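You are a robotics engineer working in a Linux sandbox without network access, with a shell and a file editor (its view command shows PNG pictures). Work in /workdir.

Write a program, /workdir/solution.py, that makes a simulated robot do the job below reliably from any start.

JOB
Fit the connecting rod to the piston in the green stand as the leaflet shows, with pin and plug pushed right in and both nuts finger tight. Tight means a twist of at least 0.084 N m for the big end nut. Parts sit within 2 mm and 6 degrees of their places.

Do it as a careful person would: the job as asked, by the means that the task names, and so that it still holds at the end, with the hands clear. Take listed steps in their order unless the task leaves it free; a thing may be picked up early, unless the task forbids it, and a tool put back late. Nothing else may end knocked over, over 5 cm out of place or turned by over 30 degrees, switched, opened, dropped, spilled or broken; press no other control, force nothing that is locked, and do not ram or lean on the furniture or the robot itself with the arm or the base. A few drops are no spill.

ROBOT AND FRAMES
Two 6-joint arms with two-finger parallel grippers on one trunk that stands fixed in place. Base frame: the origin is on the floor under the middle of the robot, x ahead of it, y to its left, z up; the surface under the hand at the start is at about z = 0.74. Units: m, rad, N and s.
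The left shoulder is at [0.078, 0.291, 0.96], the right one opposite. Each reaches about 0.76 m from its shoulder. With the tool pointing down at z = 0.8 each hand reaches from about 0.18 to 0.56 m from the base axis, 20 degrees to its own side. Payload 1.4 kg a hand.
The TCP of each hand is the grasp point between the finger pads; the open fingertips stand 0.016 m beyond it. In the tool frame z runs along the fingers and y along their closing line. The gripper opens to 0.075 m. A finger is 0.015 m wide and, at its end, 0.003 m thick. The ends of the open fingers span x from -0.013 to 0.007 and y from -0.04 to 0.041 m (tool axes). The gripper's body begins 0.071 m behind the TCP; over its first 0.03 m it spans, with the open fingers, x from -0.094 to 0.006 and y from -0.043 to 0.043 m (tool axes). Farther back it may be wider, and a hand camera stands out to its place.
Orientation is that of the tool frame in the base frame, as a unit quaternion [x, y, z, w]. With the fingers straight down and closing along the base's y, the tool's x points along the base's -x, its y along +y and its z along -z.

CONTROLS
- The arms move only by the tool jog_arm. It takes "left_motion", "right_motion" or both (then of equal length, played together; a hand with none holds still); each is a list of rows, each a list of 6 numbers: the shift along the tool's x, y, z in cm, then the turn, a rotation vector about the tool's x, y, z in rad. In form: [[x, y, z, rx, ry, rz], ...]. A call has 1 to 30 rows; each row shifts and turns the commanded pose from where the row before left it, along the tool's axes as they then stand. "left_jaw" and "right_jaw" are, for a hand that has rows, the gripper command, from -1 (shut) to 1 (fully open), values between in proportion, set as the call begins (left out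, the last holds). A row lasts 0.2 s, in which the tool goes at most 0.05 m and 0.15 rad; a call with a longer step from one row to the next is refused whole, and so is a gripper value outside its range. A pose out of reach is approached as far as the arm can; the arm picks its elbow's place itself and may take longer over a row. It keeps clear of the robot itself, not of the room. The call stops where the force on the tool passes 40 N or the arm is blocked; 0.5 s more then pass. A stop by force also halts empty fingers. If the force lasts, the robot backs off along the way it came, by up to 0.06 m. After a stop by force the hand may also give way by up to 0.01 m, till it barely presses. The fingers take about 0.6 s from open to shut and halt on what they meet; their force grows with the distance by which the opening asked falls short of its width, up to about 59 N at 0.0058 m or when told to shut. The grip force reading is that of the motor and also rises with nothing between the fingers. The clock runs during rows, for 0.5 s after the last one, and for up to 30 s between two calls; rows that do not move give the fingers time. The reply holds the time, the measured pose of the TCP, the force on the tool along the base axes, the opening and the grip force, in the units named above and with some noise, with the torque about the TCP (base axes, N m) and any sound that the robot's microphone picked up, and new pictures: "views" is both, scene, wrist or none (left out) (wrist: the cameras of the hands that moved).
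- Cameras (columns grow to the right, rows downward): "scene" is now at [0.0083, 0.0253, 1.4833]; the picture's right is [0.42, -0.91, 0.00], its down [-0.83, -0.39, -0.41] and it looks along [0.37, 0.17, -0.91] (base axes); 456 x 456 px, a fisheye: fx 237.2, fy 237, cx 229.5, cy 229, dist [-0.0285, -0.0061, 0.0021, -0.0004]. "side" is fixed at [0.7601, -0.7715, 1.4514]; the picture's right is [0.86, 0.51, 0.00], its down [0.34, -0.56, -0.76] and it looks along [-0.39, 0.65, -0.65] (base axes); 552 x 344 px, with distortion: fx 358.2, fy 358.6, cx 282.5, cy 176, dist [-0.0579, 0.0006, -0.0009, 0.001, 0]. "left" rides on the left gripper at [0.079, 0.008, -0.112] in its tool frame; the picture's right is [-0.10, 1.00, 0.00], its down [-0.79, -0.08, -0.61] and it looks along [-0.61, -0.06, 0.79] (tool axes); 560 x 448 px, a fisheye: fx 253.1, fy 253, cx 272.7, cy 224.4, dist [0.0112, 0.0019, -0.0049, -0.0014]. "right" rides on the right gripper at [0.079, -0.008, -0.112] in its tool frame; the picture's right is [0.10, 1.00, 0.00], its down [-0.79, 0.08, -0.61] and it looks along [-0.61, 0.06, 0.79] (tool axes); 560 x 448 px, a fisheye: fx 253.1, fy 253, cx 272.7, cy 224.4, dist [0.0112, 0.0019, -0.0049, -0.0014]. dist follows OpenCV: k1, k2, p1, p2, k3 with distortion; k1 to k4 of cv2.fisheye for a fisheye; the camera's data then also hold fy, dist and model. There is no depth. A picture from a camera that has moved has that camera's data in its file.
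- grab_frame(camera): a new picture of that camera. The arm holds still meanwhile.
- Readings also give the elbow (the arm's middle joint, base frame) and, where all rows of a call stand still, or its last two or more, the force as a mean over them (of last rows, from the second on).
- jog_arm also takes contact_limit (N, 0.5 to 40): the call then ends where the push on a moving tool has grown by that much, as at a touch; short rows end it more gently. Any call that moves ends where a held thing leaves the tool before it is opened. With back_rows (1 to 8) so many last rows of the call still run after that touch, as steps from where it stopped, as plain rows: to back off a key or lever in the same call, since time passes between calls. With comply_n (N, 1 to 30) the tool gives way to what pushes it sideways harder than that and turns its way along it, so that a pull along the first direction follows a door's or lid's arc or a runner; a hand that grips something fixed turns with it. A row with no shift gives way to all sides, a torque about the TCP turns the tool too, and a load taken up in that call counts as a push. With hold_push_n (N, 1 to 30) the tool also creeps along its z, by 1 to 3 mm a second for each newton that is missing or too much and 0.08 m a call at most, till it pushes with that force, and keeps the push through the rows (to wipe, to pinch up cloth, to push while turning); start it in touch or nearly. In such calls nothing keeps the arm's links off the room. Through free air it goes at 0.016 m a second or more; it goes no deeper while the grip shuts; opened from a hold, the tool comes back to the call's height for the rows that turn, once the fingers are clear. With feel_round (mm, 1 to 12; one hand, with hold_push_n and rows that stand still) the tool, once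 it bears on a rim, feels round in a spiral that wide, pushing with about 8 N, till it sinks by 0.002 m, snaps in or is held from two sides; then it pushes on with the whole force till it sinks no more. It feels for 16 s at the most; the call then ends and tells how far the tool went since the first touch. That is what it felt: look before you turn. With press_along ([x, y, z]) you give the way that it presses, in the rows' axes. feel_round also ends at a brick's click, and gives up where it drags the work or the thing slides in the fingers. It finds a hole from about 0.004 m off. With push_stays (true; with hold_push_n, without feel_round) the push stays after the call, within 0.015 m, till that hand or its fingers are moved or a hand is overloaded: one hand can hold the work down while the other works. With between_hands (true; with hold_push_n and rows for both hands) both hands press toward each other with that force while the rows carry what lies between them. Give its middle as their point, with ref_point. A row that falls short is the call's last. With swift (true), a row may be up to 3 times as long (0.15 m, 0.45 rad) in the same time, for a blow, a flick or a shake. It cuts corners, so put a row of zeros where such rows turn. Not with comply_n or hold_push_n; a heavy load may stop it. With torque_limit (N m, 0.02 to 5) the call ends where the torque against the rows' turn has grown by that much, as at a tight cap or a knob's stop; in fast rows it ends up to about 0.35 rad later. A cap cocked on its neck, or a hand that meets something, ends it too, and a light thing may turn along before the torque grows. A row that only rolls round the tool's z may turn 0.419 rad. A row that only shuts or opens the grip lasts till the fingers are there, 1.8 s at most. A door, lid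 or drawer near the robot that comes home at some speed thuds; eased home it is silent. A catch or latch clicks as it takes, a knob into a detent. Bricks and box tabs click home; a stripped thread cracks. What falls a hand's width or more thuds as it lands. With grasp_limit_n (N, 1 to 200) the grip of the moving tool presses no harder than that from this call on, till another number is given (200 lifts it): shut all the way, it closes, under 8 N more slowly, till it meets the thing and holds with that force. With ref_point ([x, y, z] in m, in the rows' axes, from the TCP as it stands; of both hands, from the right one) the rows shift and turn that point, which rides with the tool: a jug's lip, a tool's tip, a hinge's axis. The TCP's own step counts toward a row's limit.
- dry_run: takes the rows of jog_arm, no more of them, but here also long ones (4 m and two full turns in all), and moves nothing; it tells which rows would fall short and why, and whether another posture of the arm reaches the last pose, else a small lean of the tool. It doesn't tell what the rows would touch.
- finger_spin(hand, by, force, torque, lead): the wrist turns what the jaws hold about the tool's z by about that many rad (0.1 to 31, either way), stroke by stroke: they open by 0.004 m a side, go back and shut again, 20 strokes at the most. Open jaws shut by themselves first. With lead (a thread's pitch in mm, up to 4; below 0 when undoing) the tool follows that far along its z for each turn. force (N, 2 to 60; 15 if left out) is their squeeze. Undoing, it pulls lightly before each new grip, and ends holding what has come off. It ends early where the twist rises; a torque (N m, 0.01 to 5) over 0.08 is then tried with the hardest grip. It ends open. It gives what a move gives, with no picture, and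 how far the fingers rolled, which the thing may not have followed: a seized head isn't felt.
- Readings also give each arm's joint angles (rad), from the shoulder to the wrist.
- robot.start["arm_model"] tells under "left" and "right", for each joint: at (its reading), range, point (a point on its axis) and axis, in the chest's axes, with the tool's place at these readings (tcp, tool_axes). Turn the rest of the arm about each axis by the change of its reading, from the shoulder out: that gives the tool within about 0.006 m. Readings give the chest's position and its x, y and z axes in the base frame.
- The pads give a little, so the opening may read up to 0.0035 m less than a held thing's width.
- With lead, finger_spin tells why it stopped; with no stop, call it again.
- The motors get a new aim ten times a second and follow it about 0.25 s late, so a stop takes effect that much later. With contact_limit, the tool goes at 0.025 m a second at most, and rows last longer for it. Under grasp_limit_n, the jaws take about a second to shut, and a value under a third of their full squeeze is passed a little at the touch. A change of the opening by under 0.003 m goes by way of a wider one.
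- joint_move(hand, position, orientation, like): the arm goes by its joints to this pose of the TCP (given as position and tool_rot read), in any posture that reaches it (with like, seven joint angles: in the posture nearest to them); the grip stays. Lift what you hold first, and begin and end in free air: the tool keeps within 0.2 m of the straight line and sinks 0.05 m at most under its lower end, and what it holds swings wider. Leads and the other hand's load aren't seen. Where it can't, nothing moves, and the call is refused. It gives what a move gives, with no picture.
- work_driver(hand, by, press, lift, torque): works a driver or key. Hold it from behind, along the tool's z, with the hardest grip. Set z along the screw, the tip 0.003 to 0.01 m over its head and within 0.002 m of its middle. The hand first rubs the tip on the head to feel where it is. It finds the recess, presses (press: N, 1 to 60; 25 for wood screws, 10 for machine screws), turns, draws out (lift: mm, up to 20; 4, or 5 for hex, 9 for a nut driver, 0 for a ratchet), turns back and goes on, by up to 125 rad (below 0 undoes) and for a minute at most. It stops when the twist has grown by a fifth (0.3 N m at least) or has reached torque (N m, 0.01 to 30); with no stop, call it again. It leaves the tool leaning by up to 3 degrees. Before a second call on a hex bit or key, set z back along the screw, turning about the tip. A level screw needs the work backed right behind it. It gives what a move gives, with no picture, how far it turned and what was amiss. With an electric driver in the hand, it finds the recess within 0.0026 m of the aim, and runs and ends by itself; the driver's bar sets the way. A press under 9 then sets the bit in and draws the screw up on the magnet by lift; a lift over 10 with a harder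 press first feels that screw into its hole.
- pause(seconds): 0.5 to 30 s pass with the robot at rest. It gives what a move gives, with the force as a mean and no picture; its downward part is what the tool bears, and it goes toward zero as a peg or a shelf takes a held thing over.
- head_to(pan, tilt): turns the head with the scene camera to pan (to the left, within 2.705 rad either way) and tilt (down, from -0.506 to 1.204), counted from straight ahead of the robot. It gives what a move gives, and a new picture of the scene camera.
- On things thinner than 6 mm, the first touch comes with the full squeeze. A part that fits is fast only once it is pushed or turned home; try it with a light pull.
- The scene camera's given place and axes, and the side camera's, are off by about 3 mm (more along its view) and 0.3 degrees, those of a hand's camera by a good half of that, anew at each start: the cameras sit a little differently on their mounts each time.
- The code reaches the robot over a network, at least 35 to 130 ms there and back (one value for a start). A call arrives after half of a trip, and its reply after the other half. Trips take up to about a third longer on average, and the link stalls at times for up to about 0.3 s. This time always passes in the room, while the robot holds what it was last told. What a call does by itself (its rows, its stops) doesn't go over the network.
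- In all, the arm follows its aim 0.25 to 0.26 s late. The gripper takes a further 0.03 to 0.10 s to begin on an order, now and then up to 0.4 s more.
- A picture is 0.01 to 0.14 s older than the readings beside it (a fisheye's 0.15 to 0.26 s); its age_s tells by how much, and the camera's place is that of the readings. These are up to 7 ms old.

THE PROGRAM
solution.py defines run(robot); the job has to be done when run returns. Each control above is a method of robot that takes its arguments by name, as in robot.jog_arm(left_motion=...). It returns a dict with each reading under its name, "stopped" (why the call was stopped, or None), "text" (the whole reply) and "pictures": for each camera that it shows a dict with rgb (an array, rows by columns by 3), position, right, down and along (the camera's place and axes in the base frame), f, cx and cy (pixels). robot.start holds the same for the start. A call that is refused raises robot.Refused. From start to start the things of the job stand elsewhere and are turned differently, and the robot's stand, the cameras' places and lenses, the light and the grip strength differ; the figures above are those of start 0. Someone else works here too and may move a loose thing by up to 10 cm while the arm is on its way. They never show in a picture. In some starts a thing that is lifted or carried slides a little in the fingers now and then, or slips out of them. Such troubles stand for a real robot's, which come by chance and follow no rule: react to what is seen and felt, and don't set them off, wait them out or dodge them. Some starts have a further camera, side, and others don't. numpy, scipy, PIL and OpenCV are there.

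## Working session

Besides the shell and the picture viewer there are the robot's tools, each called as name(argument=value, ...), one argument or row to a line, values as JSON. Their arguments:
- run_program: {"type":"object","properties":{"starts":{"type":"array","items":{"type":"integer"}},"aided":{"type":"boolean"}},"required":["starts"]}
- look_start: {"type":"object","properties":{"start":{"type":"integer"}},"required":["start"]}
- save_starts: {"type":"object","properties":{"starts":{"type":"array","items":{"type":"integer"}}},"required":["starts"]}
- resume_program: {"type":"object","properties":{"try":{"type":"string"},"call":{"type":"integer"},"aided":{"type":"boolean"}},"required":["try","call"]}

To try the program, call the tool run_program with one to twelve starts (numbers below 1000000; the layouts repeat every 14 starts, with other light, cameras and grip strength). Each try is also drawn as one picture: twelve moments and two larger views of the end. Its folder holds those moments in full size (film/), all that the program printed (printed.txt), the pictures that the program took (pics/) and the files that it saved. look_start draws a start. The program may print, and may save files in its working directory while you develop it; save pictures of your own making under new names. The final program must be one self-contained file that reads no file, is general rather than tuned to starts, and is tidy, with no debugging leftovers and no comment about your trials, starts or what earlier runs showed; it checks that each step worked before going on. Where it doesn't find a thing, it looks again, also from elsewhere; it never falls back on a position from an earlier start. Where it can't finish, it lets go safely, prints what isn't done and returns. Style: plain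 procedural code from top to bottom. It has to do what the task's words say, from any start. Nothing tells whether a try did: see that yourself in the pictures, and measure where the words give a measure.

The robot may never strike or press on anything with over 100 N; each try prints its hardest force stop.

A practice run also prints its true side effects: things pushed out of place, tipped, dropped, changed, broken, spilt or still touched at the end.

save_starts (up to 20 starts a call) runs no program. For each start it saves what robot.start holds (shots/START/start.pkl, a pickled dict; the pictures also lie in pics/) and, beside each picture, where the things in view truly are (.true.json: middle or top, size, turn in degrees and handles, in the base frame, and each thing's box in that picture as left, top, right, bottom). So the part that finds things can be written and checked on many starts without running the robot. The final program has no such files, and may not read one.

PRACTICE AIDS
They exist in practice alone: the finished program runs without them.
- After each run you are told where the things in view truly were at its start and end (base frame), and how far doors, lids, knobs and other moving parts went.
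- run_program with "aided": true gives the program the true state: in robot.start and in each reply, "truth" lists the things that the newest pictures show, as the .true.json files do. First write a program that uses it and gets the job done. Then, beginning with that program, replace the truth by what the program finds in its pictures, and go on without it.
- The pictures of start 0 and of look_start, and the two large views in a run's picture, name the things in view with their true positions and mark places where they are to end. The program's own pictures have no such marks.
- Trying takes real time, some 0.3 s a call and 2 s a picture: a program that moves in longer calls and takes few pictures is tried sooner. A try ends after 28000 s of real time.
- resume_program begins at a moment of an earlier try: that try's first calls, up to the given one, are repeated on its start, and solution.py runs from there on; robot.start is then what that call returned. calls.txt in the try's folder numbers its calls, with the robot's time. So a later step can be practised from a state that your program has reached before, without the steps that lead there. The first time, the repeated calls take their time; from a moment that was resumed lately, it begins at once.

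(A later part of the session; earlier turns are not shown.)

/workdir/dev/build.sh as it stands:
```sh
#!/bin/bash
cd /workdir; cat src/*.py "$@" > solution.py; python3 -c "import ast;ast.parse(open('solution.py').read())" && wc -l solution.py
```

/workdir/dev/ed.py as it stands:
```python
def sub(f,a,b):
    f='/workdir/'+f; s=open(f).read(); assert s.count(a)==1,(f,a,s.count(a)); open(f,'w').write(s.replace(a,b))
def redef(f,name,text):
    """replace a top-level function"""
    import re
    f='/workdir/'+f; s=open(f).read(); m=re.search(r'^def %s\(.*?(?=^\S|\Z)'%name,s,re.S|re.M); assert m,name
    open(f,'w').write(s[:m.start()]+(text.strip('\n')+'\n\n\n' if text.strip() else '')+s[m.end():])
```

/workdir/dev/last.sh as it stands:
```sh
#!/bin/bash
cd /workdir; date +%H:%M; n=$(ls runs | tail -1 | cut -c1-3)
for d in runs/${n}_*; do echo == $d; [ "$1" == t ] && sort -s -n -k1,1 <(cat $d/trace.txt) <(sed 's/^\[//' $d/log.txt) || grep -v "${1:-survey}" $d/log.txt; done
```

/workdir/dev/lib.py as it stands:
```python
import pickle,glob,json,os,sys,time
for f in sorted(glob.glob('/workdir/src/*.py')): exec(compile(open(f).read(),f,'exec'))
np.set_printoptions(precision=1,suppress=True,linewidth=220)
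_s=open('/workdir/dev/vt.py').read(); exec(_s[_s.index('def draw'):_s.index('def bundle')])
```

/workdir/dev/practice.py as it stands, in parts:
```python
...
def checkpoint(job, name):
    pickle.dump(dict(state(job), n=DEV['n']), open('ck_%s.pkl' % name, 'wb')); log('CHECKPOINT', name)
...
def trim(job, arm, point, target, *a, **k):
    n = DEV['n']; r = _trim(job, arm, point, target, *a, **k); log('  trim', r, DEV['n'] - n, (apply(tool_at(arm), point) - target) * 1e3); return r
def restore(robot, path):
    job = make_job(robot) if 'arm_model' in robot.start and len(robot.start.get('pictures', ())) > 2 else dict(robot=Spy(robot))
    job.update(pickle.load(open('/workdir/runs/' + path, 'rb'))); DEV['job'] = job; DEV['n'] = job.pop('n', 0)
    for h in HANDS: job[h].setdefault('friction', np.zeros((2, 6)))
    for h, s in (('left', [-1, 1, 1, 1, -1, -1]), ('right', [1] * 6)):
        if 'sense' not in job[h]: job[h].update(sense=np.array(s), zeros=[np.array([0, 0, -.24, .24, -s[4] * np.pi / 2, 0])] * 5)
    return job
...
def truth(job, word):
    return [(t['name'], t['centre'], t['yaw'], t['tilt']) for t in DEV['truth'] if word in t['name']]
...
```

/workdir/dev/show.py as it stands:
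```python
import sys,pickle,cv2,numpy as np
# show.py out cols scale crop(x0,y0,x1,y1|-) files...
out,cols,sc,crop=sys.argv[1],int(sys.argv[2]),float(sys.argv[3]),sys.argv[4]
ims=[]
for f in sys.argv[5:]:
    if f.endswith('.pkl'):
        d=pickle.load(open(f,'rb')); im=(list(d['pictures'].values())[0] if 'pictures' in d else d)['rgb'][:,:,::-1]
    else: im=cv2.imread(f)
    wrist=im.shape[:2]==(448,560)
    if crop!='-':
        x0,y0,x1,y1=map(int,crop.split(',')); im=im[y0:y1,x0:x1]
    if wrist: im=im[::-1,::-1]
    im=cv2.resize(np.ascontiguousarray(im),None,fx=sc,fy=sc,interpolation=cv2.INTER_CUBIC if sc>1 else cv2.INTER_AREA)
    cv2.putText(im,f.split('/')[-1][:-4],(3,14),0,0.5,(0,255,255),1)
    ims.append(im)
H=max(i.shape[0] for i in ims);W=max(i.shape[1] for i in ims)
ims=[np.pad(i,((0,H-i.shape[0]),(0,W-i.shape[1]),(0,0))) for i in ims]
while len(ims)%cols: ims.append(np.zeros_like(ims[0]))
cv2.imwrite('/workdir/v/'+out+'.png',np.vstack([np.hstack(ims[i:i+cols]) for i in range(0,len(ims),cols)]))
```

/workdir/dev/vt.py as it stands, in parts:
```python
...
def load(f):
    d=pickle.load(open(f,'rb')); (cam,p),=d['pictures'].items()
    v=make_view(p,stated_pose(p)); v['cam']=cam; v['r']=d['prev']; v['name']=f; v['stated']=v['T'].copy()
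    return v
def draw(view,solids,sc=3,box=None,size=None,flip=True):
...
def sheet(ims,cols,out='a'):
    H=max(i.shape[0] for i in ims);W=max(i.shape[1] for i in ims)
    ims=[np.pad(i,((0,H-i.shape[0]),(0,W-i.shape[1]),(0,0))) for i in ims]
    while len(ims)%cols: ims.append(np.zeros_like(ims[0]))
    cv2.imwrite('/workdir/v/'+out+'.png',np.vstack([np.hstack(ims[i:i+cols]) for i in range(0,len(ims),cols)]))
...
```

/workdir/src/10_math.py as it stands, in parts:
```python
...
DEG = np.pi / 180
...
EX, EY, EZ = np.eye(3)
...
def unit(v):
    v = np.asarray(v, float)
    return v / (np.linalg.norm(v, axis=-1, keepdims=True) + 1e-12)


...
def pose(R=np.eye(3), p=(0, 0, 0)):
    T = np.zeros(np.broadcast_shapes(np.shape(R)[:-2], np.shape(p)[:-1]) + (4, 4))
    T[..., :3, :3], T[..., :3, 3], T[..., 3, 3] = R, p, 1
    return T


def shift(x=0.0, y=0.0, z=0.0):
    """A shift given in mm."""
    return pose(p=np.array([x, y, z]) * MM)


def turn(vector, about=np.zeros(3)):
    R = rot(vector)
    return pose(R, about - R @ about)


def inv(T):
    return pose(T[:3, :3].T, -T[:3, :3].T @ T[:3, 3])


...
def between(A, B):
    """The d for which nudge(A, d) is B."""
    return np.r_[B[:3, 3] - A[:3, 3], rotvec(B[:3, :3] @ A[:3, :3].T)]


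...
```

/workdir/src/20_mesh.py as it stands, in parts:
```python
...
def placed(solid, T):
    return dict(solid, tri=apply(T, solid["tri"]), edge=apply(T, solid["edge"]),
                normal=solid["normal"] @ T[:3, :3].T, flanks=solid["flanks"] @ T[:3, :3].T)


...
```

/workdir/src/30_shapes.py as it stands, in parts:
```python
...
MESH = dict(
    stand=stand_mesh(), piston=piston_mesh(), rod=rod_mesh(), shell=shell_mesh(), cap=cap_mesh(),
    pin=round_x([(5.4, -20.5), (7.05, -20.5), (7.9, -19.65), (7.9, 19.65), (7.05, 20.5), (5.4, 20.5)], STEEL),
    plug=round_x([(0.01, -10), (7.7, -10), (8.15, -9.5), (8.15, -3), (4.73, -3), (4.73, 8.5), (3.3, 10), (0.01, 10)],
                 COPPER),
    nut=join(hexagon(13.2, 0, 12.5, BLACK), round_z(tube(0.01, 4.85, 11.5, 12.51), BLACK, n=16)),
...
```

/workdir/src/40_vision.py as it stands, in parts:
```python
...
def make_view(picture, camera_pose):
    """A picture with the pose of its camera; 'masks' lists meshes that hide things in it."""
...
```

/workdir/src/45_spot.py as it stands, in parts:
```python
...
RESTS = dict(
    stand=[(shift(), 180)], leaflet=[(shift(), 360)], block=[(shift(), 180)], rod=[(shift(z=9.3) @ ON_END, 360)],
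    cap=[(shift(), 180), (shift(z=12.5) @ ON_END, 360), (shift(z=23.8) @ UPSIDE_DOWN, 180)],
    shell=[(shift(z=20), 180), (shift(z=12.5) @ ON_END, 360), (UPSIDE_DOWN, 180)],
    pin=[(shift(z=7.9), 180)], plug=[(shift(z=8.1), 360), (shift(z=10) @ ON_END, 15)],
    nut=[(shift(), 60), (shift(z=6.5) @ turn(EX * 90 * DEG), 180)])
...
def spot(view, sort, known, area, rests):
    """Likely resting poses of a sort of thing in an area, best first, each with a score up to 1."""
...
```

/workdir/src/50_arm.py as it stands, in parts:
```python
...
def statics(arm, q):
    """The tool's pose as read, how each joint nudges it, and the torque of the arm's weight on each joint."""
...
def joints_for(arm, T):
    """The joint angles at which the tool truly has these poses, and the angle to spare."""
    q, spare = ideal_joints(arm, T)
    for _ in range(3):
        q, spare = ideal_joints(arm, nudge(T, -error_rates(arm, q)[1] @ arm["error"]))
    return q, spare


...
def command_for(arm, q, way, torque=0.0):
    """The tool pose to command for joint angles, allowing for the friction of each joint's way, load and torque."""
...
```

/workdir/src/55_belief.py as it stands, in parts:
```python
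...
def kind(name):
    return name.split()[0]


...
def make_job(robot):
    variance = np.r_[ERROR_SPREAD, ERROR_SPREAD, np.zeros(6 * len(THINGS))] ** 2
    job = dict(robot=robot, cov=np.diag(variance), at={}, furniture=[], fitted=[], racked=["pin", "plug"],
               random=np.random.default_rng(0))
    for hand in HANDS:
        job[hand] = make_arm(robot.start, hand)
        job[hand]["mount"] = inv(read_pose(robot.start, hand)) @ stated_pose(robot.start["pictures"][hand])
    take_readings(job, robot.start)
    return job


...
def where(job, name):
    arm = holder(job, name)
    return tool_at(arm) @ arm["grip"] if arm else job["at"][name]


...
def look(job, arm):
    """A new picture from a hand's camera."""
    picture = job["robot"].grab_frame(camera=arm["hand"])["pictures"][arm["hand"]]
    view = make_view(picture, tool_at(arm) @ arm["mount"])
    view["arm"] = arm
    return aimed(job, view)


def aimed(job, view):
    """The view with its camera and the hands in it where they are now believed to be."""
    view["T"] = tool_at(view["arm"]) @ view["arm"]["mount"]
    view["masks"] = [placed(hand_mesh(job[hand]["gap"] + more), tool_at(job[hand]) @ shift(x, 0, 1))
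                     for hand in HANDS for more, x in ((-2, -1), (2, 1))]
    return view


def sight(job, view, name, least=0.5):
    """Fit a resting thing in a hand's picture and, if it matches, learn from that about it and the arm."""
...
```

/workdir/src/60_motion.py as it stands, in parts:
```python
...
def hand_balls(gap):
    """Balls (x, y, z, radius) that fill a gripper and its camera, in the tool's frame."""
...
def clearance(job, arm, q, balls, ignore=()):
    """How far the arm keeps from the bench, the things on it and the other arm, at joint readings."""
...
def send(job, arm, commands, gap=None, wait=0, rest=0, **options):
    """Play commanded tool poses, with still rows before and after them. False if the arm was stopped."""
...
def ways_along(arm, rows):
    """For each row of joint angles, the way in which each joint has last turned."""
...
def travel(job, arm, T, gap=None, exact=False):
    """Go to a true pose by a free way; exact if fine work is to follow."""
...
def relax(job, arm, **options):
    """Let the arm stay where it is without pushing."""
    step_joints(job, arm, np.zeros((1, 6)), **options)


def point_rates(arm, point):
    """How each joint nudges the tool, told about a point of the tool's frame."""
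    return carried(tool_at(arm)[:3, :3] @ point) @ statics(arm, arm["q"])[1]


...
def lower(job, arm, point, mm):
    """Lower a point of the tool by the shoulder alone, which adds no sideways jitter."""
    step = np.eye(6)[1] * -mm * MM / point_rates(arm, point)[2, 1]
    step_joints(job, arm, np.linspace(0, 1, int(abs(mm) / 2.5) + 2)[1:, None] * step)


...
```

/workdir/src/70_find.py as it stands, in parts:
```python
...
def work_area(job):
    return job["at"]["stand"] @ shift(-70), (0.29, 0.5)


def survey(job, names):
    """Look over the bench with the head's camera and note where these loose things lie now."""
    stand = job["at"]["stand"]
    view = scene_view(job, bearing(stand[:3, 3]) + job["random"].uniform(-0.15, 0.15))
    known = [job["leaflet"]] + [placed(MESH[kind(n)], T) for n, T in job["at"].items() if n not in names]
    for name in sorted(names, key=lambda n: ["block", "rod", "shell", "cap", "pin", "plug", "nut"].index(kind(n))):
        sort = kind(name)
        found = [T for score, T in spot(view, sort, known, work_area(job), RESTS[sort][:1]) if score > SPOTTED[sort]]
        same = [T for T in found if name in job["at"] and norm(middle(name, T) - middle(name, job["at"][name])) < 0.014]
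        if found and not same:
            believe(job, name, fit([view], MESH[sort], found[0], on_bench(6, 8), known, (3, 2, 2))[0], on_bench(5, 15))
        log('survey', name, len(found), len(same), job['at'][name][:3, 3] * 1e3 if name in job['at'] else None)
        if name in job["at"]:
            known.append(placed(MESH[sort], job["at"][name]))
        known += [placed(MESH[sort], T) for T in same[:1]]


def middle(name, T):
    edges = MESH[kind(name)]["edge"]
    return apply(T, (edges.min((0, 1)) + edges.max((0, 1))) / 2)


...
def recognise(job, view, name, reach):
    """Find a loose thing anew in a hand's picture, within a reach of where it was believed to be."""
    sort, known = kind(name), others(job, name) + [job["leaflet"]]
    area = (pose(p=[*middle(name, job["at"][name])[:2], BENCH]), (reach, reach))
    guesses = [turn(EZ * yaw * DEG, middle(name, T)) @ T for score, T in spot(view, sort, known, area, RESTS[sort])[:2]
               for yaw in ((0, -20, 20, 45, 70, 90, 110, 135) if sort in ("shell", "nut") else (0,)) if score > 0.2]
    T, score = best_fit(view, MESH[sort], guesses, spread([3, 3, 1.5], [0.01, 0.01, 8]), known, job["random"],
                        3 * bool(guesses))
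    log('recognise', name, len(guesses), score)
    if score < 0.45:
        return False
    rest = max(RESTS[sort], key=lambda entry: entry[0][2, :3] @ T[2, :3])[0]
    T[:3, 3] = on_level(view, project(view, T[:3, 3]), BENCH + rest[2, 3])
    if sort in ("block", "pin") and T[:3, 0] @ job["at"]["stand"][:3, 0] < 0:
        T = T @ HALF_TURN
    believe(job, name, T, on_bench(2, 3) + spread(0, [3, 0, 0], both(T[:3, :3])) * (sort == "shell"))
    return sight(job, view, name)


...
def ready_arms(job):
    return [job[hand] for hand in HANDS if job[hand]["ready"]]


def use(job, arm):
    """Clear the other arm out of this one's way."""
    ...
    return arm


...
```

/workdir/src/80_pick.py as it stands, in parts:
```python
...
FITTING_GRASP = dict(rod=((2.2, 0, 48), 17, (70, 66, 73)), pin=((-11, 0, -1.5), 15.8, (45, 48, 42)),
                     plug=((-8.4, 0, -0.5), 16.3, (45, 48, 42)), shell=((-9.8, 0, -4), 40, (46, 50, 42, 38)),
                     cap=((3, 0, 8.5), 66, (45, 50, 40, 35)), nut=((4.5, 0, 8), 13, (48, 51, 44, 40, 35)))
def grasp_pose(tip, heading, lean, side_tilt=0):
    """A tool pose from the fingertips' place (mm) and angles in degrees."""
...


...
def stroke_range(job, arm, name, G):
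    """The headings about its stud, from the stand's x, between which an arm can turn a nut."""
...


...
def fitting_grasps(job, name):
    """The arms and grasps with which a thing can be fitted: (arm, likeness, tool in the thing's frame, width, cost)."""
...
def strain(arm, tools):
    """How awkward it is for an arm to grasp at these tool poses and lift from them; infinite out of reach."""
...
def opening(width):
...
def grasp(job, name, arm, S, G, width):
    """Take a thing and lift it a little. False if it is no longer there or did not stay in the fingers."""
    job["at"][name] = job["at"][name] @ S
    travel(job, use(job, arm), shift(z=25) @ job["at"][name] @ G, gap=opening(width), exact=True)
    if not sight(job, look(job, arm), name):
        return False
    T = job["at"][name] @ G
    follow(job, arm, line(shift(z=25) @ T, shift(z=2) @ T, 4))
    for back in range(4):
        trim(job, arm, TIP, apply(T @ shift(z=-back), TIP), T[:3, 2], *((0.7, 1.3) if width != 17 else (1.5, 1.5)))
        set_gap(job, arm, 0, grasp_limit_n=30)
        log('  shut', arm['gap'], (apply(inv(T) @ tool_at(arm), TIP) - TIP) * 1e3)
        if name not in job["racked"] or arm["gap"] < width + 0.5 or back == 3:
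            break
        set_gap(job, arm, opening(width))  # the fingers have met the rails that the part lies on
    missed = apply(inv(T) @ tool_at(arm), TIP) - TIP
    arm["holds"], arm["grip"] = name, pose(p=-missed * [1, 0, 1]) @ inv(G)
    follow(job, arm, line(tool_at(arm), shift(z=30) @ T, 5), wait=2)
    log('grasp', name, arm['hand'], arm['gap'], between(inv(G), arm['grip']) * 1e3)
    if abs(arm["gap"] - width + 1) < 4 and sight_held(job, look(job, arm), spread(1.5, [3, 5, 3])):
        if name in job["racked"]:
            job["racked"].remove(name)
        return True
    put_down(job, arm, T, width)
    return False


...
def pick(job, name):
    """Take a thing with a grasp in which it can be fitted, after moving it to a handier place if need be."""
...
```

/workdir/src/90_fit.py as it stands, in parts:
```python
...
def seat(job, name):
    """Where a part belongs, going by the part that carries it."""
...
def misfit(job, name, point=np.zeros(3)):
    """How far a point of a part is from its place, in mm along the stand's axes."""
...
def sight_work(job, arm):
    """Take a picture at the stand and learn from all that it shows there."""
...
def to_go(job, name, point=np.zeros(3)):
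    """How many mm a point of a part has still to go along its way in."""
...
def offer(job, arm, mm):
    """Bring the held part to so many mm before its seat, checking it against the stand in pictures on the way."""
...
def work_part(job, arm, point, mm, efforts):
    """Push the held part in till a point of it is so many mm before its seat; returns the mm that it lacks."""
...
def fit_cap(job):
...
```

resume_program(
  try="016_start0",
  call=146,
  aided=true,
)

```text
start 0: the program ran to its end; ended at 565 s after 171 calls; force stops 0; side effects: cr shell is still touched; picture: runs/022_start0/film.png
truly, at the start (base frame, m): connecting rod middle [0.432, 0.104, 0.749], turned -76.0 degrees; gudgeon pin middle [0.45, -0.119, 0.758], turned -76.0 degrees; pin plug middle [0.462, -0.163, 0.758], turned -76.0 degrees; bearing shell middle [0.437, -0.025, 0.75], turned 27.0 degrees; rod cap middle [0.402, 0.307, 0.752], turned -13.0 degrees; big end nut middle [0.645, -0.196, 0.746], turned 20.0 degrees; big end nut middle [0.617, -0.313, 0.746], turned 2.0 degrees; engine piston middle [0.57, 0.0, 0.781], turned -90.0 degrees; pin block middle [0.462, -0.167, 0.747], turned -76.0 degrees
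truly, at the end (base frame, m): connecting rod middle [0.57, 0.0, 0.852], turned 90.0 degrees; gudgeon pin middle [0.57, 0.0, 0.786], turned -90.0 degrees; pin plug middle [0.467, -0.069, 0.747], turned -141.0 degrees; bearing shell middle [0.232, 0.55, 0.961], turned -33.0 degrees; rod cap middle [0.475, 0.239, 0.75], turned 49.0 degrees; big end nut middle [0.645, -0.196, 0.746], turned 20.0 degrees; big end nut middle [0.617, -0.313, 0.746], turned 2.0 degrees; leaflet middle [0.798, -0.243, 0.873], turned -93.0 degrees; pin block middle [0.462, -0.167, 0.747], turned -77.0 degrees; engine piston middle [0.57, 0.0, 0.781], turned -90.0 degrees
```

```bash
cd /workdir; dev/last.sh "fit \['\(stand\|piston\|rod\)" | cut -c1-220
```

```text
17:31
== runs/022_start0
[150 274s 15s] recognise block 2 0.9184273925007808
[150 274s 15s]   fit ['block'] 0.92 [ 0.  -0.1 -1.9 -2.6  0.  -0.1]
[150 274s 15s]   fit ['pin'] 0.86 [ 0.2 -0.3 -2.   0.2 -0.7  7.9]
[150 274s 15s] plan pin right None
[154 284s 26s]   fit ['pin'] 0.33 [ 0.6  1.1  1.4  0.7 -1.2  1.3]
[154 284s 26s]   fit ['pin'] 0.53 [ 0.4  1.8  1.8  0.3  0.4 -1.4]
[158 289s 32s]   trim True 3 [ 0.   0.8 -0. ]
[159 291s 35s]   shut 14.7 [-0.2  0.4  0.2]
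[160 294s 41s] grasp pin right 14.7 [ 0.2  0.  -0.2  0.   0.   0. ]
[161 294s 42s]   fit ['pin'] 0.55 [ -0.    0.2  -0.4  -0.4 -11.5 -10.4]
[161 294s 42s] CHECKPOINT pin
[164 298s 50s]   fit ['pin'] 0.62 [ 0.6 -0.3  0.2 -0.   8.4 -5.2]
[166 301s 55s]   fit ['pin'] 0.59 [ 0.  -0.1  0.  -0.1  8.6  1. ]
[166 301s 55s] near [-52.1  -3.4  -3.9] [-0.5  1.  -0.1] lag [ 2.7 -8.4 -0.  -6.5  0.4  2.5]
[172 307s 64s]   trim True 6 [-0.5 -0.4 -0.6]
[180 315s 77s]   trim True 8 [1.2 0.  0.6]
[181 316s 79s]   trim True 1 [ 0.6 -0.8  0.7]
[181 316s 79s] enter 0 0 [-45.1  -0.8   0.6]
[182 318s 82s]   work 0.5 0 [ 3.7 -0.2  1.2]
[183 319s 85s]   work 1 0 [-6.2 -0.2 -0.4]
[184 321s 88s]   work 1 0 [-1.8 -0.2 -0.4]
[185 323s 91s]   work 1 0 [-1.5 -0.1  0. ]
[186 326s 98s]   work 3 1 [ 1.3 -1.8 -0. ]
[189 331s 104s] pin -1.2602838272424386 [('gudgeon pin', [0.551, 0.0, 0.786], -90.0, 90)]
[195 338s 110s]   trim True 4 [-0.6  1.  -1. ]
[196 340s 112s]   work 0.5 0 [-10.8  -0.1   5.2]
[197 342s 114s]   work 0.5 0 [-3.8 -0.5  1.7]
[198 344s 116s]   work 0.5 0 [ 1.9 -0.1  1.5]
[198 344s 116s] poked -1.9303882370797392
[200 346s 120s] pin [('gudgeon pin', [0.565, 0.0, 0.786], -90.0, 90)] [('engine piston', [0.571, 0.0, 0.781], -90.0, 0)]
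[200 346s 120s] CHECKPOINT pindone
[202 353s 128s] recognise block 2 0.8850958297413941
[202 353s 129s]   fit ['block'] 0.89 [-0.2 -0.1  1.2  0.1  5.5  0.2]
[202 353s 129s]   fit ['plug'] 0.69 [ 0.3  1.3 -1.2  0.3  0.3  1.7]
[202 353s 129s] plan plug right None
[205 361s 136s]   fit ['plug'] 0.82 [ 0.8 -0.2  0.1 -0.2 -0.1  2.8]
[207 364s 139s]   trim True 1 [0.6 0.3 0.7]
[208 366s 140s]   shut 14.5 [-1.1 -0.5  0.1]
[209 369s 144s] grasp plug right 14.5 [ 1.1  0.  -0.1  0.   0.   0. ]
[210 369s 145s]   fit ['plug'] 0.69 [ 0.   0.3  0.3 -6.7 20.3 -3.7]
[210 369s 145s] CHECKPOINT plug
[213 375s 154s]   fit ['plug'] 0.52 [-0.  -0.2 -0.  -0.1 -3.9  0.4]
[215 378s 159s]   fit ['plug'] 0.45 [-0.  -0.  -0.   0.  -0.4  0.2]
[215 378s 159s] near [-28.5  -2.3  -4.7] [-0.8  1.   0.2] lag [ -1.8  -4.5  -4.4 -16.3   2.5   0.9]
[216 379s 161s]   trim True 1 [-0.1  0.9  0.4]
[218 381s 163s]   trim True 2 [-0.4  0.1  0.6]
[220 383s 165s]   trim True 2 [ 1.3 -0.1  0. ]
[220 383s 165s] enter 0 0 [-16.4  -0.1   0. ]
[221 385s 168s]   work 0.2 0 [-1.3 -1.6  0.7]
[222 386s 170s]   work 0.2 0 [-0.5 -0.   0.8]
[223 389s 175s]   work 1 0.7 [ 0.2 -0.8 -0. ]
[227 394s 183s] plug [('pin plug', [0.467, -0.069, 0.747], -141.0, 73)] [('gudgeon pin', [0.571, 0.0, 0.786], -90.0, 90)]
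[230 399s 187s]   trim True 1 [-0.2  0.2  0.8]
[231 401s 189s]   work 1 0 [-0.1  0.5  8.4]
[231 401s 189s] poked 0.13684637792456997
[233 404s 194s] plug [('gudgeon pin', [0.571, 0.0, 0.786], -91.0, 90), ('pin plug', [0.467, -0.069, 0.747], -141.0, 73), ('engine piston', [0.57, 0.0, 0.781], -91.0, 0), ('pin block', [0.462, -0.167, 0.747], -77.0, 0)]
[233 404s 194s] CHECKPOINT plugdone
[236 413s 205s] recognise shell 16 0.9408093858135197
[236 413s 205s]   fit ['shell'] 0.94 [ 0.   0.  -0.2 -6.2 10.6 -0.6]
[236 413s 205s] plan shell right None
[239 421s 213s]   fit ['shell'] 0.80 [  2.4  -2.7  -1.3   1.6 -17.    0.1]
[243 427s 219s]   trim True 3 [ 0.6  0.5 -0.2]
[244 428s 220s]   shut 38.6 [-0.1 -1.   0.5]
[245 432s 224s] grasp shell right 38.6 [ 0.1  0.  -0.5  0.   0.   0. ]
[246 432s 226s]   fit ['shell'] 0.90 [ 0.3 -1.3  0.1  1.2  3.1 -1.8]
[246 432s 226s] CHECKPOINT shell
[250 440s 239s]   fit ['shell'] 0.82 [-0.2 -0.   0.   1.6  2.5  5.1]
[252 445s 246s]   fit ['shell'] 0.82 [ 0.1 -0.1 -0.   4.   3.1 -1.4]
[252 445s 246s] near [-1.   0.2 18. ] [ 0.   0.8 -0.1] lag [ 0.5 -5.3  2.2 -9.4  2.4 -0.6]
[255 448s 251s]   trim True 3 [-0.6 -0.4  0. ]
[256 450s 253s] enter 0 0 [-0.6 -0.   8.1]
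[257 451s 255s]   work 0.3 0 [-0.7  0.3  2.1]
[258 454s 260s]   work 1 0.7 [-0.8  0.4  2. ]
[260 456s 265s]   fit ['shell'] 0.84 [ 0.3  0.  -0.  -1.5 -7.4 -0.2]
[264 461s 271s]   trim True 4 [-0.4 -0.3  1.2]
[265 462s 273s] enter 2 0 [ 2.5 -0.6 14. ]
[266 464s 276s]   work 0.3 0 [ 0.8 -0.9  6.1]
[267 466s 278s]   work 0.3 0 [ 0.9 -0.9  5.4]
[268 469s 285s]   work 1 0.7 [-2.7  0.4  1.6]
[269 473s 292s]   work 1 0.7 [-2.3 -0.5  1.6]
[271 475s 297s]   fit ['shell'] 0.82 [ 0.1  0.  -0.  -1.1 -0.2  2.6]
[276 480s 304s]   trim True 5 [-0.4  0.7  1.6]
[277 482s 307s] enter -2 0 [-0.9 -0.3  7. ]
[278 483s 309s]   work 0.3 0 [ 2.  -0.3  1.1]
[279 487s 315s]   work 1 0.7 [ 2.2 -0.7  0.9]
[283 492s 323s] shell [('bearing shell', [0.571, 0.0, 0.881], -90.0, 1)]
[283 492s 323s] CHECKPOINT shelldone
[287 506s 339s] recognise cap 2 0.8706776120117405
[287 506s 340s]   fit ['cap'] 0.88 [-0.1 -0.   1.2 -5.8  1.  -0.4]
[287 506s 340s] plan cap left None
[290 513s 349s]   fit ['cap'] 0.72 [  0.5   1.7   1.7   4.7 -10.1   3.2]
[292 516s 353s]   trim True 1 [-0.1 -0.7 -1. ]
[293 518s 356s]   shut 66.0 [ 1.3 -0.4  0.4]
[294 521s 360s] grasp cap left 66.0 [-1.3  0.  -0.4  0.   0.   0. ]
[295 521s 362s]   fit ['cap'] 0.82 [ 0.1  0.8  0.  15.1  5.8 28.5]
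[295 521s 362s] CHECKPOINT cap
[296 524s 368s] NOTE jog_arm stopped in row 13 (left hand): the held thing left the tool; the commanded pose is now the measured one heard: thud | stopped in row 13 (left hand): the held thing left the tool; the commande
[300 530s 377s]   fit ['cap'] 0.15 [ -0.2  -0.3  -0.6 -13.4  -9.   -4. ]
[301 531s 378s]   trim True 1 [ 0.4 -0.   0.3]
[302 532s 379s] enter 0 0 [ 1.2 -0.5 42.5]
[303 534s 381s]   work 1 0 [ 0.9  0.3 -3.1]
[304 536s 383s]   work 1 0 [ 0.2  0.2 25.3]
[305 538s 384s]   work 1 0 [ 1.  -0.4 23.2]
[306 540s 386s]   work 1 0 [ 1.8 -1.4 19.7]
[307 541s 388s]   work 1 0 [ 1.3 -1.1 11.3]
[308 543s 390s]   work 1 0 [ 1.1 -0.8  3.2]
[309 545s 392s]   work 1 0 [-0.7  0.8 -4.5]
[313 551s 402s] cap [('rod cap', [0.475, 0.239, 0.75], 49.0, 90)] [('bearing shell', [0.543, -0.002, 0.895], -90.0, 1)]
[313 551s 402s] CHECKPOINT capdone
[317 565s 424s] recognise nut 1 16 0.7185908833108452
[317 565s 424s]   fit ['nut'] 0.72 [-0.6  0.1  0.5  0.1 -0.2 -3.2]
[317 565s 515s] Traceback (most recent call last):
  File "solution.py", line 1727, in run
    try: f(robot)
         ~^^^^^^^
  File "solution.py", line 1743, in run
    arm = pick(job, 'nut 1'); checkpoint(job, 'nut1')
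  File "solution.py", line 1462, in pick
    (arm, S, G, width, _), place = (direct, None) if direct else handier_place(job, name, fitting)
                                                                 ~~~~~~~~~~~~~^^^^^^^^^^^^^^^^^^^^
  File "solution.py", line 1409, in handier_place
    raise Unfinished("no hand can take the %s where it lies" % name)
<run_path>.Unfinished: no hand can take the nut 1 where it lies
```

```bash
cd /workdir; awk '$1>=216 && $1<=227 || $1>=253 && $1<=258|| $1>=293 && $1<=299' runs/022_start0/trace.txt | cut -c1-120; ls runs/022_start0/film; python3 dev/pv.py 022_start0 215 227 295 names=piston,cap zoom=all size=560x448 raw=1 cols=3; cp v/a.png v/b.png; python3 dev/show.py c 1 5 100,130,260,210 runs/002_start0/leaf8.pkl; python3 - <<'E'
import cv2,numpy as np
b=cv2.imread('/workdir/v/b.png'); c=cv2.imread('/workdir/v/c.png')
t=np.hstack([cv2.resize(b[200:330,560*i+205:560*i+365],None,fx=2.2,fy=2.2,interpolation=cv2.INTER_CUBIC) for i in range(3)])
c=np.pad(c,((0,0),(0,t.shape[1]-c.shape[1]),(0,0))); cv2.imwrite('/workdir/v/a.png',np.vstack([t,c]))
E
```

```text
216 j2 r tip -46.9 0.3 45.4 | dq -1 -0 0 -34 11 -0 | e 0 -1 -3 -14 16 0 | g 14.5 27 | F 1 2 0
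217 j2 r tip -48.1 -0.8 40.1 | dq 2 12 -0 -3 11 2 | e -1 19 -2 -23 15 -2 | g 14.5 27 | F -0 -1 0
218 j2 r tip -45.8 0.7 45.4 | dq 1 -8 -1 -5 1 -0 | e -1 -31 -2 -21 -1 0 | g 14.5 27 | F 1 1 -2
219 j2 r tip -43.6 -0.3 42.8 | dq -0 9 1 -16 9 0 | e 0 20 -3 -22 17 -0 | g 14.5 27 | F -0 -1 2
220 j2 r tip -41.3 0.2 44.5 | dq -0 1 -1 -10 8 0 | e 0 -2 -1 -19 13 -0 | g 14.5 27 | F 0 -0 0
221 j6 r tip -35.9 -0.2 45.0 | dq -7 11 -21 5 -0 -3 | e -5 21 -23 16 -8 -10 | g 14.5 27 | F -3 -2 0
222 j4 r tip -33.8 -0.7 45.2 | dq -1 5 -14 11 -1 1 | e -2 17 -17 -3 2 -4 | g 14.5 27 | F -3 -2 0
223 j14 r tip -33.8 -0.2 44.4 | dq -1 3 -2 -1 1 0 | e -7 6 -22 -34 14 -4 | g 14.5 27 | F -3 -2 0
224 j2 r tip -33.3 -0.7 44.4 | dq -1 0 -1 0 -1 -1 | e 1 -2 -1 -0 1 1 | g 14.5 28 | F -2 -1 -0
225 j6 r tip -33.9 0.4 44.5 | dq -1 0 -2 2 0 0 | e 0 -2 -1 -2 -0 -0 | g 27.6 0 | F -1 -1 0
226 j7 r tip -47.5 0.4 44.7 | dq 18 -35 68 -31 10 16 | e 2 -2 -4 9 3 3 | g 27.6 0 | F -0 0 1
253 j2 r tip -10.6 -1.3 156.9 | dq 0 14 1 -0 3 -0 | e -0 17 -3 -20 14 0 | g 38.6 28 | F -4 -3 -0
254 j2 r tip -10.1 -1.5 158.4 | dq -1 -1 -3 2 1 0 | e 0 -37 0 -27 15 -0 | g 38.6 27 | F 2 1 -1
255 j2 r tip -9.4 -0.5 161.4 | dq 0 -5 0 -5 1 -1 | e -0 -34 -3 -23 -1 1 | g 38.6 28 | F 2 1 -1
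256 j5 r tip -10.2 0.4 155.1 | dq 3 11 3 -5 0 0 | e -1 23 -5 5 -0 -0 | g 38.6 28 | F -3 -2 0
257 j5 r tip -10.3 0.7 155.0 | dq 3 1 -1 1 1 0 | e -2 15 15 -18 -4 -1 | g 38.6 28 | F 0 -0 1
258 j14 r tip -9.9 0.1 154.9 | dq 1 -0 1 -1 1 2 | e -1 24 15 23 -13 -4 | g 38.6 28 | F -0 0 3
293 j6 l tip -169.2 308.5 7.6 | dq -2 1 -0 -2 -1 -0 | e 1 -2 -2 2 1 0 | g 66.0 29 | F -1 0 0
294 j13 l tip -170.7 309.6 38.0 | dq 1 -82 -24 118 0 2 | e 0 -13 1 -9 -14 1 | g 66.0 30 | F -0 -0 -3
296 j26 l tip -62.8 141.0 199.9 | dq -226 -67 -601 191 190 621 | e -116 346 -649 21 179 517 | g 36.6 0 | F 2 -1 1
297 j0 l tip -60.6 130.9 194.1 | dq -15 30 -26 1 9 4 | e 1 -1 1 -1 2 8 | g 16.6 0 | F 1 -1 -0
298 j15 l tip 2.4 -1.3 227.5 | dq -117 341 -625 14 175 517 | e 1 7 -24 8 5 8 | g 0.0 2 | F 1 -0 1
299 j0 l tip 2.7 -1.0 227.4 | dq 0 2 -3 1 -0 1 | e 1 5 -21 7 5 7 | g 0.0 1 | F -1 1 -1
00_261s.png
01_282s.png
02_314s.png
03_331s.png
04_353s.png
05_374s.png
06_420s.png
07_445s.png
08_469s.png
09_499s.png
10_558s.png
11_565s.png
```

View /workdir/v/a.png

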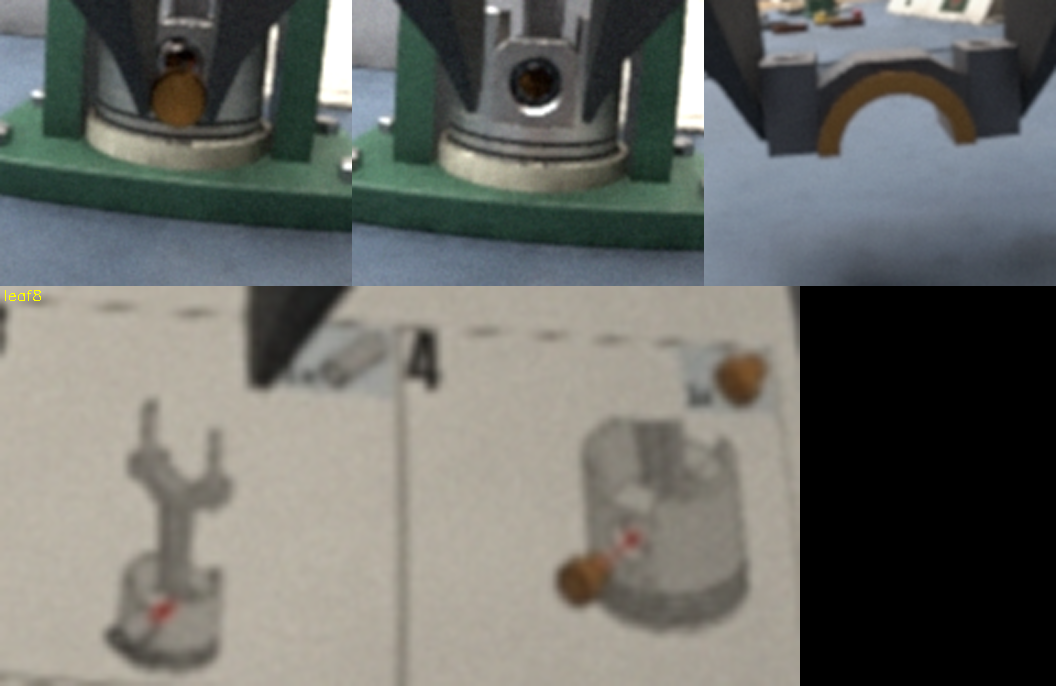

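```bash
cd /workdir; cat > dev/t12.py <<'E'
exec(open('/workdir/dev/lib.py').read())
log=print
job=pickle.load(open('runs/022_start0/p0317.pkl','rb'))['job']
for name in ('nut 1','nut 2'):
  T=job['at'][name]; print(T[:3,3]*1e3,T[:3,2])
  for arm in ready_arms(job):
    print(arm['hand'],arm['holds'],[np.array(stroke_range(job,arm,name,grasp_pose(FITTING_GRASP['nut'][0],0,l)))/DEG for l in (51,48,44,40,35,30,25)])
  t=time.time(); F=fitting_grasps(job,name); print(len(F),time.time()-t)
  for arm,S,G,w,c in F:
    if np.isfinite(strain(arm,T@S@G)) and c<.2:
        q=joints_for(arm,T@S@G)[0]
        print(arm['hand'],'%.2f'%c,q,clearance(job,arm,q[None],hand_balls(29),[name])*1e3,clearance(job,arm,q[None],hand_balls(29),[name,'bench'])*1e3)
print({k:v[:3,3]*1e3 for k,v in job['at'].items()})
E
python3 dev/t12.py; grep survey runs/022_start0/log.txt
```

```text
[ 639.8 -187.   740. ] [ 0. -0.  1.]
left None [array([-75.,  20.]), array([-75.,  20.]), array([-70.,  15.]), array([-60.,   5.]), array([-35., -25.]), array([0., 0.]), array([0., 0.])]
right None [array([-15.,  75.]), array([-10.,  75.]), array([ 0., 65.]), array([10., 55.]), array([0., 0.]), array([0., 0.]), array([0., 0.])]
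126 0.04689168930053711
right 0.00 [ 0.   1.1  1.   0.4 -0.6 -0.6] [3.5] [39.]
right 0.00 [0.2 1.  1.2 0.1 0.3 0.3] [3.5] [4.]
right 0.15 [ 0.   1.1  1.1  0.3 -0.6 -0.6] [3.3] [39.1]
right 0.15 [ 0.3  1.   1.3 -0.   0.3  0.3] [-4.1] [-4.1]
[ 614.5 -304.9  740. ] [-0.  0.  1.]
left None [array([-75.,  10.]), array([-70.,   5.]), array([-60.,  -5.]), array([0., 0.]), array([0., 0.]), array([0., 0.]), array([0., 0.])]
right None [array([-25.,  75.]), array([-25.,  75.]), array([-20.,  75.]), array([-10.,  70.]), array([ 0., 55.]), array([0., 0.]), array([0., 0.])]
108 0.04320526123046875
right 0.00 [-0.2  1.   1.1  0.5 -0.7 -0.9] [3.5] [58.7]
right 0.00 [0.2 1.2 0.7 1.  0.8 1.3] [3.5] [53.6]
right 0.00 [ 0.   0.9  1.5 -0.1  0.1  0.1] [3.5] [29.9]
right 0.15 [-0.2  1.   1.2  0.4 -0.8 -0.9] [3.3] [58.9]
right 0.15 [0.2 1.2 0.7 1.  0.8 1.3] [3.3] [52.3]
right 0.15 [ 0.   0.9  1.6 -0.2  0.1  0.1] [3.3] [26.1]
{'stand': array([565.8,   7.7, 740. ]), 'piston': array([566. ,   7.7, 740. ]), 'block': array([ 457.3, -159.8,  740. ]), 'rod': array([565.5,   7.6, 785.1]), 'shell': array([564.6,   7.4, 891.2]), 'cap': array([564.9,   7.5, 891.1]), 'nut 1': array([ 639.8, -187. ,  740. ]), 'nut 2': array([ 614.5, -304.9,  740. ]), 'pin': array([565.9,   7.6, 785.4]), 'plug': array([548.4,   7.7, 785.4])}
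```

```bash
cd /workdir; cat > dev/t12.py <<'E'
exec(open('/workdir/dev/lib.py').read())
log=print
P=pickle.load(open('runs/022_start0/p0317.pkl','rb')); job=P['job']; h=list(P['pictures'])[0]
v=make_view(P['pictures'][h],None); v['arm']=job[h]; aimed(job,v)
R=RESTS['nut']; ims=[]
for r in (R[:1],R[1:],R):
    RESTS['nut']=r; t=time.time(); recognise(job,v,'nut 1',.07); print(job['at']['nut 1'][:3,2:]*1e3,time.time()-t)
    ims.append(draw(v,[placed(MESH['nut'],job['at']['nut 1'])],size=(330,330)))
sheet(ims,3)
E
python3 dev/t12.py
```

```text
recognise nut 1 16 0.7555135862164247
[[   0.2  637.5]
 [  -0.2 -190.7]
 [1000.   740. ]] 0.6068031787872314
recognise nut 1 16 0.7463626863944893
[[ 197.4  634.8]
 [ 980.3 -196.4]
 [   1.   746.5]] 0.6516921520233154
recognise nut 1 16 0.7449705726497908
[[ 197.1  634.7]
 [ 980.4 -196.4]
 [   1.   746.5]] 0.6961188316345215
```

View /workdir/v/a.png

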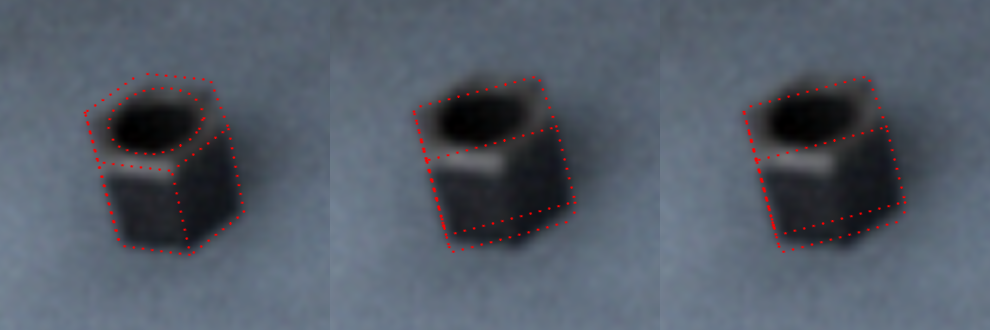

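```bash
cd /workdir; cat > /tmp/e.py <<'E'
import sys; sys.path.insert(0,'/workdir/dev')
from ed import *
sub('src/70_find.py','''    guesses = [turn(EZ * yaw * DEG, middle(name, T)) @ T for score, T in spot(view, sort, known, area, RESTS[sort])[:2]''','''    guesses = [turn(EZ * yaw * DEG, middle(name, T)) @ T for score, T in spot(view, sort, known, area, rests(job, name))[:2]''')
sub('src/70_find.py','work_area(job), RESTS[sort][:1])','work_area(job), rests(job, name))')
sub('src/70_find.py','''def survey(''','''def rests(job, name):
    """The ways in which a thing may be resting."""
    return RESTS[kind(name)] if name in job["fallen"] else RESTS[kind(name)][:1]


def survey(''')
sub('src/55_belief.py','fitted=[], racked','fitted=[], fallen=[], racked')
sub('dev/practice.py',"    for h, s in (('left'","    job.setdefault('fallen', [])\n    for h, s in (('left'")
sub('src/80_pick.py','plug=((-8.4, 0, -0.5)','plug=((-11, 0, -1.5)')
sub('src/80_pick.py','''    travel(job, use(job, arm), shift(z=25) @ job["at"][name] @ G, gap=opening(width), exact=True)
''','''    T = job["at"][name] @ G
    over = pose(p=0.05 * T[:3, 2] * [1, 1, 0] + 0.095 * EZ) @ T
    if name in ("plug", "shell", "nut 1", "nut 2") and joints_for(arm, over)[1] > 0.05:
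        travel(job, use(job, arm), over, gap=opening(width))
        sight(job, look(job, arm), name)
    travel(job, use(job, arm), shift(z=25) @ job["at"][name] @ G, gap=opening(width), exact=True)
''')
E
python3 /tmp/e.py; cat > dev/x4.py <<'E'
@guarded
def run(robot):
    job = restore(robot, '022_start0/ck_shelldone.pkl')
    job['robot'].pause(seconds=1)
    fit_cap(job)
    name = 'nut 1'
    arm = pick(job, name); checkpoint(job, 'nut1')
    offer(job, arm, 22)
    tip = arm['grip'][:3, 3]; S = seat(job, name)
    d = unit(point_rates(arm, tip)[:3, 1])
    trim(job, arm, tip, S[:3, 3] + .016 * EZ - .0035 * d, d, 3.5, .8)
    lower(job, arm, tip, to_go(job, name) - 11)
    log('on', misfit(job, name), truth(job, 'nut'))
    work_part(job, arm, np.zeros(3), 0, [(.5, 0), (1.5, .7)])
    sight_work(job, arm)
    log('on', misfit(job, name), truth(job, 'nut')); checkpoint(job, 'nuton')
    G = inv(arm['grip']); h = 0
    def swing(a, b, f, gap=None):
        z = to_go(job, name); hs = np.r_[np.linspace(a, b, 10)[1:], b, b]
        P = [S @ shift(z=z) @ turn(EZ * x * DEG) @ G for x in hs]
        q = joints_for(arm, np.array(P))[0]; tq = -f * statics(arm, q)[1][:, 2]
        send(job, arm, command_for(arm, q, ways_along(arm, q), tq), gap=gap, wait=3 * (gap is not None))
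        log('swing', b, gap, misfit(job, name), between(S, where(job, name))[3:] / DEG, arm['gap'], truth(job, 'nut')[:1])
    swing(0, 60, 1.5)
    for k in range(4):
        swing(60, 0, 1.5, 0)
        if k == 0: checkpoint(job, 'nutturned')
        relax(job, arm)
        swing(0, 60, 0, 27)
        sight_work(job, arm)
E
dev/build.sh dev/practice.py dev/x4.py
```

```text
1778 solution.py
```

resume_program(
  try="022_start0",
  call=283,
  aided=true,
)

```text
start 0: the program ran to its end; ended at 658 s after 85 calls; force stops 0; side effects: cr cap is still touched; picture: runs/023_start0/film.png
truly, at the start (base frame, m): connecting rod middle [0.432, 0.104, 0.749], turned -76.0 degrees; gudgeon pin middle [0.45, -0.119, 0.758], turned -76.0 degrees; pin plug middle [0.462, -0.163, 0.758], turned -76.0 degrees; bearing shell middle [0.437, -0.025, 0.75], turned 27.0 degrees; rod cap middle [0.402, 0.307, 0.752], turned -13.0 degrees; big end nut middle [0.645, -0.196, 0.746], turned 20.0 degrees; big end nut middle [0.617, -0.313, 0.746], turned 2.0 degrees; engine piston middle [0.57, 0.0, 0.781], turned -90.0 degrees; pin block middle [0.462, -0.167, 0.747], turned -76.0 degrees
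truly, at the end (base frame, m): connecting rod middle [0.57, 0.0, 0.852], turned 90.0 degrees; gudgeon pin middle [0.57, 0.0, 0.786], turned -90.0 degrees; pin plug middle [0.467, -0.069, 0.747], turned -141.0 degrees; bearing shell middle [0.57, 0.0, 0.881], turned -90.0 degrees; rod cap middle [0.57, 0.0, 0.903], turned -90.0 degrees; big end nut middle [0.57, 0.026, 0.928], turned 101.0 degrees; big end nut middle [0.617, -0.313, 0.746], turned 2.0 degrees; engine piston middle [0.57, 0.0, 0.781], turned -90.0 degrees; pin block middle [0.462, -0.167, 0.747], turned -77.0 degrees; leaflet middle [0.798, -0.243, 0.873], turned -93.0 degrees
```

```bash
cd /workdir; dev/last.sh "fit \['\(stand\|piston\|rod\)" | cut -c1-220
```

```text
17:45
== runs/023_start0
[288 506s 291s] recognise cap 2 0.8748219368654458
[288 506s 291s]   fit ['cap'] 0.87 [-0.1 -0.   1.1 -5.1  1.4 -0.1]
[288 506s 291s] plan cap left None
[291 513s 299s]   fit ['cap'] 0.72 [  1.    1.4   1.7   4.  -13.8   3.7]
[295 518s 304s]   trim True 3 [-0.2  0.5 -0.3]
[296 520s 306s]   shut 66.19999999999999 [-0.2  0.2  0.4]
[297 523s 312s] grasp cap left 66.19999999999999 [ 0.2  0.  -0.4  0.   0.   0. ]
[298 523s 314s]   fit ['cap'] 0.83 [ 0.2  1.1  0.1  5.   9.5 45.6]
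[298 523s 314s] CHECKPOINT cap
[301 530s 329s]   fit ['cap'] 0.79 [-0.  -0.   0.  -1.1 -1.5 -1.2]
[303 533s 335s]   fit ['cap'] 0.76 [ 0.1  0.  -0.   2.  -0.8  1.9]
[303 533s 335s] near [-2.5 -0.6 46.5] [ 0.3  0.4 -0.3] lag [  0.3 -10.6  -7.7 -25.4  -6.8  -1.3]
[306 536s 340s]   trim True 3 [ 0.2 -0.1  1.9]
[307 538s 342s] enter 0 0 [ 0.6  0.5 39. ]
[308 540s 345s]   work 1 0 [-0.6  1.2 -3. ]
[309 541s 348s]   work 1 0 [-0.5  1.3 25.7]
[310 543s 351s]   work 1 0 [-0.8  0.6 20.8]
[311 545s 353s]   work 1 0 [-0.8  0.7 16.9]
[312 547s 356s]   work 1 0 [-0.8  0.5 11.7]
[313 548s 360s]   work 1 0 [-0.7  0.5  6.7]
[314 550s 363s]   work 1 0 [-0.9  0.5  2.6]
[315 552s 366s]   work 1 0 [-0.9  0.2  2.1]
[316 555s 372s]   work 4 1 [-0.9 -0.9  1.9]
[317 559s 380s]   work 7 2 [-0. -2.  2.]
[321 564s 390s] cap [('rod cap', [0.571, 0.0, 0.903], -90.0, 0)] [('bearing shell', [0.571, 0.0, 0.881], -90.0, 1)]
[321 564s 390s] CHECKPOINT capdone
[325 578s 403s] recognise nut 1 16 0.6815119293179513
[325 578s 403s]   fit ['nut'] 0.69 [ 0.8 -0.2 -0.7 -0.6  0.2 -0.7]
[325 578s 404s] plan nut 1 right None
[327 584s 410s]   fit ['nut'] 0.14 [ 0.1 -0.1 -0.1 -0.1  0.  -0.2]
[327 584s 410s]   fit ['nut'] 0.68 [ 5.4 -1.  -0.9 -0.5 -2.6  2.2]
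[330 588s 414s]   fit ['nut'] 0.72 [ 1.7 -1.   0.  -0.2 -1.3 -1.1]
[332 591s 418s]   trim True 1 [-0.   0.9  0. ]
[333 593s 420s]   shut 12.399999999999999 [-0.6  0.6  0.5]
[334 596s 424s] grasp nut 1 right 12.399999999999999 [ 0.6  0.  -0.5  0.   0.   0. ]
[335 596s 426s]   fit ['nut'] 0.60 [-0.1  0.3  0.6  0.8 29.5  7.4]
[335 596s 426s] CHECKPOINT nut1
[338 601s 435s]   fit ['nut'] 0.67 [ -0.5   0.1  -1.7  -0.7 -56.5   0.2]
[340 604s 440s]   fit ['nut'] 0.67 [-0.  -0.   0.1 -0.1  0.3 -1. ]
[340 604s 440s] near [-0.4 -0.4 19. ] [-0.   0.7  0.2] lag [ 2.2 -8.   3.6 -7.6  7.5  1.5]
[347 611s 451s]   trim True 7 [ 0.7 -0.1  0.5]
[348 612s 453s] on [0.3 0.1 8.9] [('big end nut', [0.57, 0.026, 0.929], -30.0, 1), ('big end nut', [0.617, -0.313, 0.746], 2.0, 0)]
[349 614s 457s]   work 0.5 0 [-1.   2.   8.7]
[350 617s 464s]   work 1.5 0.7 [-0.7  1.2  8.9]
[351 617s 466s] on [-0.4  0.5  9. ] [('big end nut', [0.57, 0.026, 0.929], -31.0, 0), ('big end nut', [0.617, -0.313, 0.746], 2.0, 0)]
[351 617s 466s] CHECKPOINT nuton
[352 621s 473s] swing 60 None [1.7 3.7 8.4] [ 0.3 -0.7 59.9] 12.200000000000001 [('big end nut', [0.569, 0.026, 0.929], -27.0, 1)]
[353 624s 481s] swing 0 0 [ 6.2 -0.7  8.8] [ 0.1 -1.2 -0.3] 12.200000000000001 [('big end nut', [0.569, 0.026, 0.929], -88.0, 1)]
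[353 624s 481s] CHECKPOINT nutturned
[355 629s 487s] swing 60 27 [-2.2 -3.4  2.8] [-0.3  1.  59.7] 27.099999999999998 [('big end nut', [0.57, 0.026, 0.929], -88.0, 0)]
[357 634s 499s] swing 0 0 [-0.6  0.4  3.8] [ 0.3  0.2 -0.1] 12.399999999999999 [('big end nut', [0.57, 0.026, 0.928], -149.0, 0)]
[359 638s 506s] swing 60 27 [-2.5 -3.2 -2.3] [-0.2  1.  59.9] 26.5 [('big end nut', [0.57, 0.026, 0.928], -149.0, 0)]
[361 643s 519s] swing 0 0 [-2.2  0.7 -2.4] [ 0.2  0.3 -0.1] 12.6 [('big end nut', [0.57, 0.027, 0.928], 150.0, 0)]
[363 648s 526s] swing 60 27 [-2.1 -2.6 -8.2] [-0.2  1.1 60. ] 26.7 [('big end nut', [0.57, 0.026, 0.928], 150.0, 0)]
[365 653s 540s] swing 0 0 [ 6.6  0.5 -5.9] [ 0.5 -1.6 -0.2] 13.799999999999999 [('big end nut', [0.569, 0.026, 0.928], 101.0, 1)]
[367 658s 550s] swing 60 27 [ -1.5  -2.9 -11.8] [-0.2  0.6 59.7] 26.7 [('big end nut', [0.57, 0.026, 0.928], 101.0, 0)]
```

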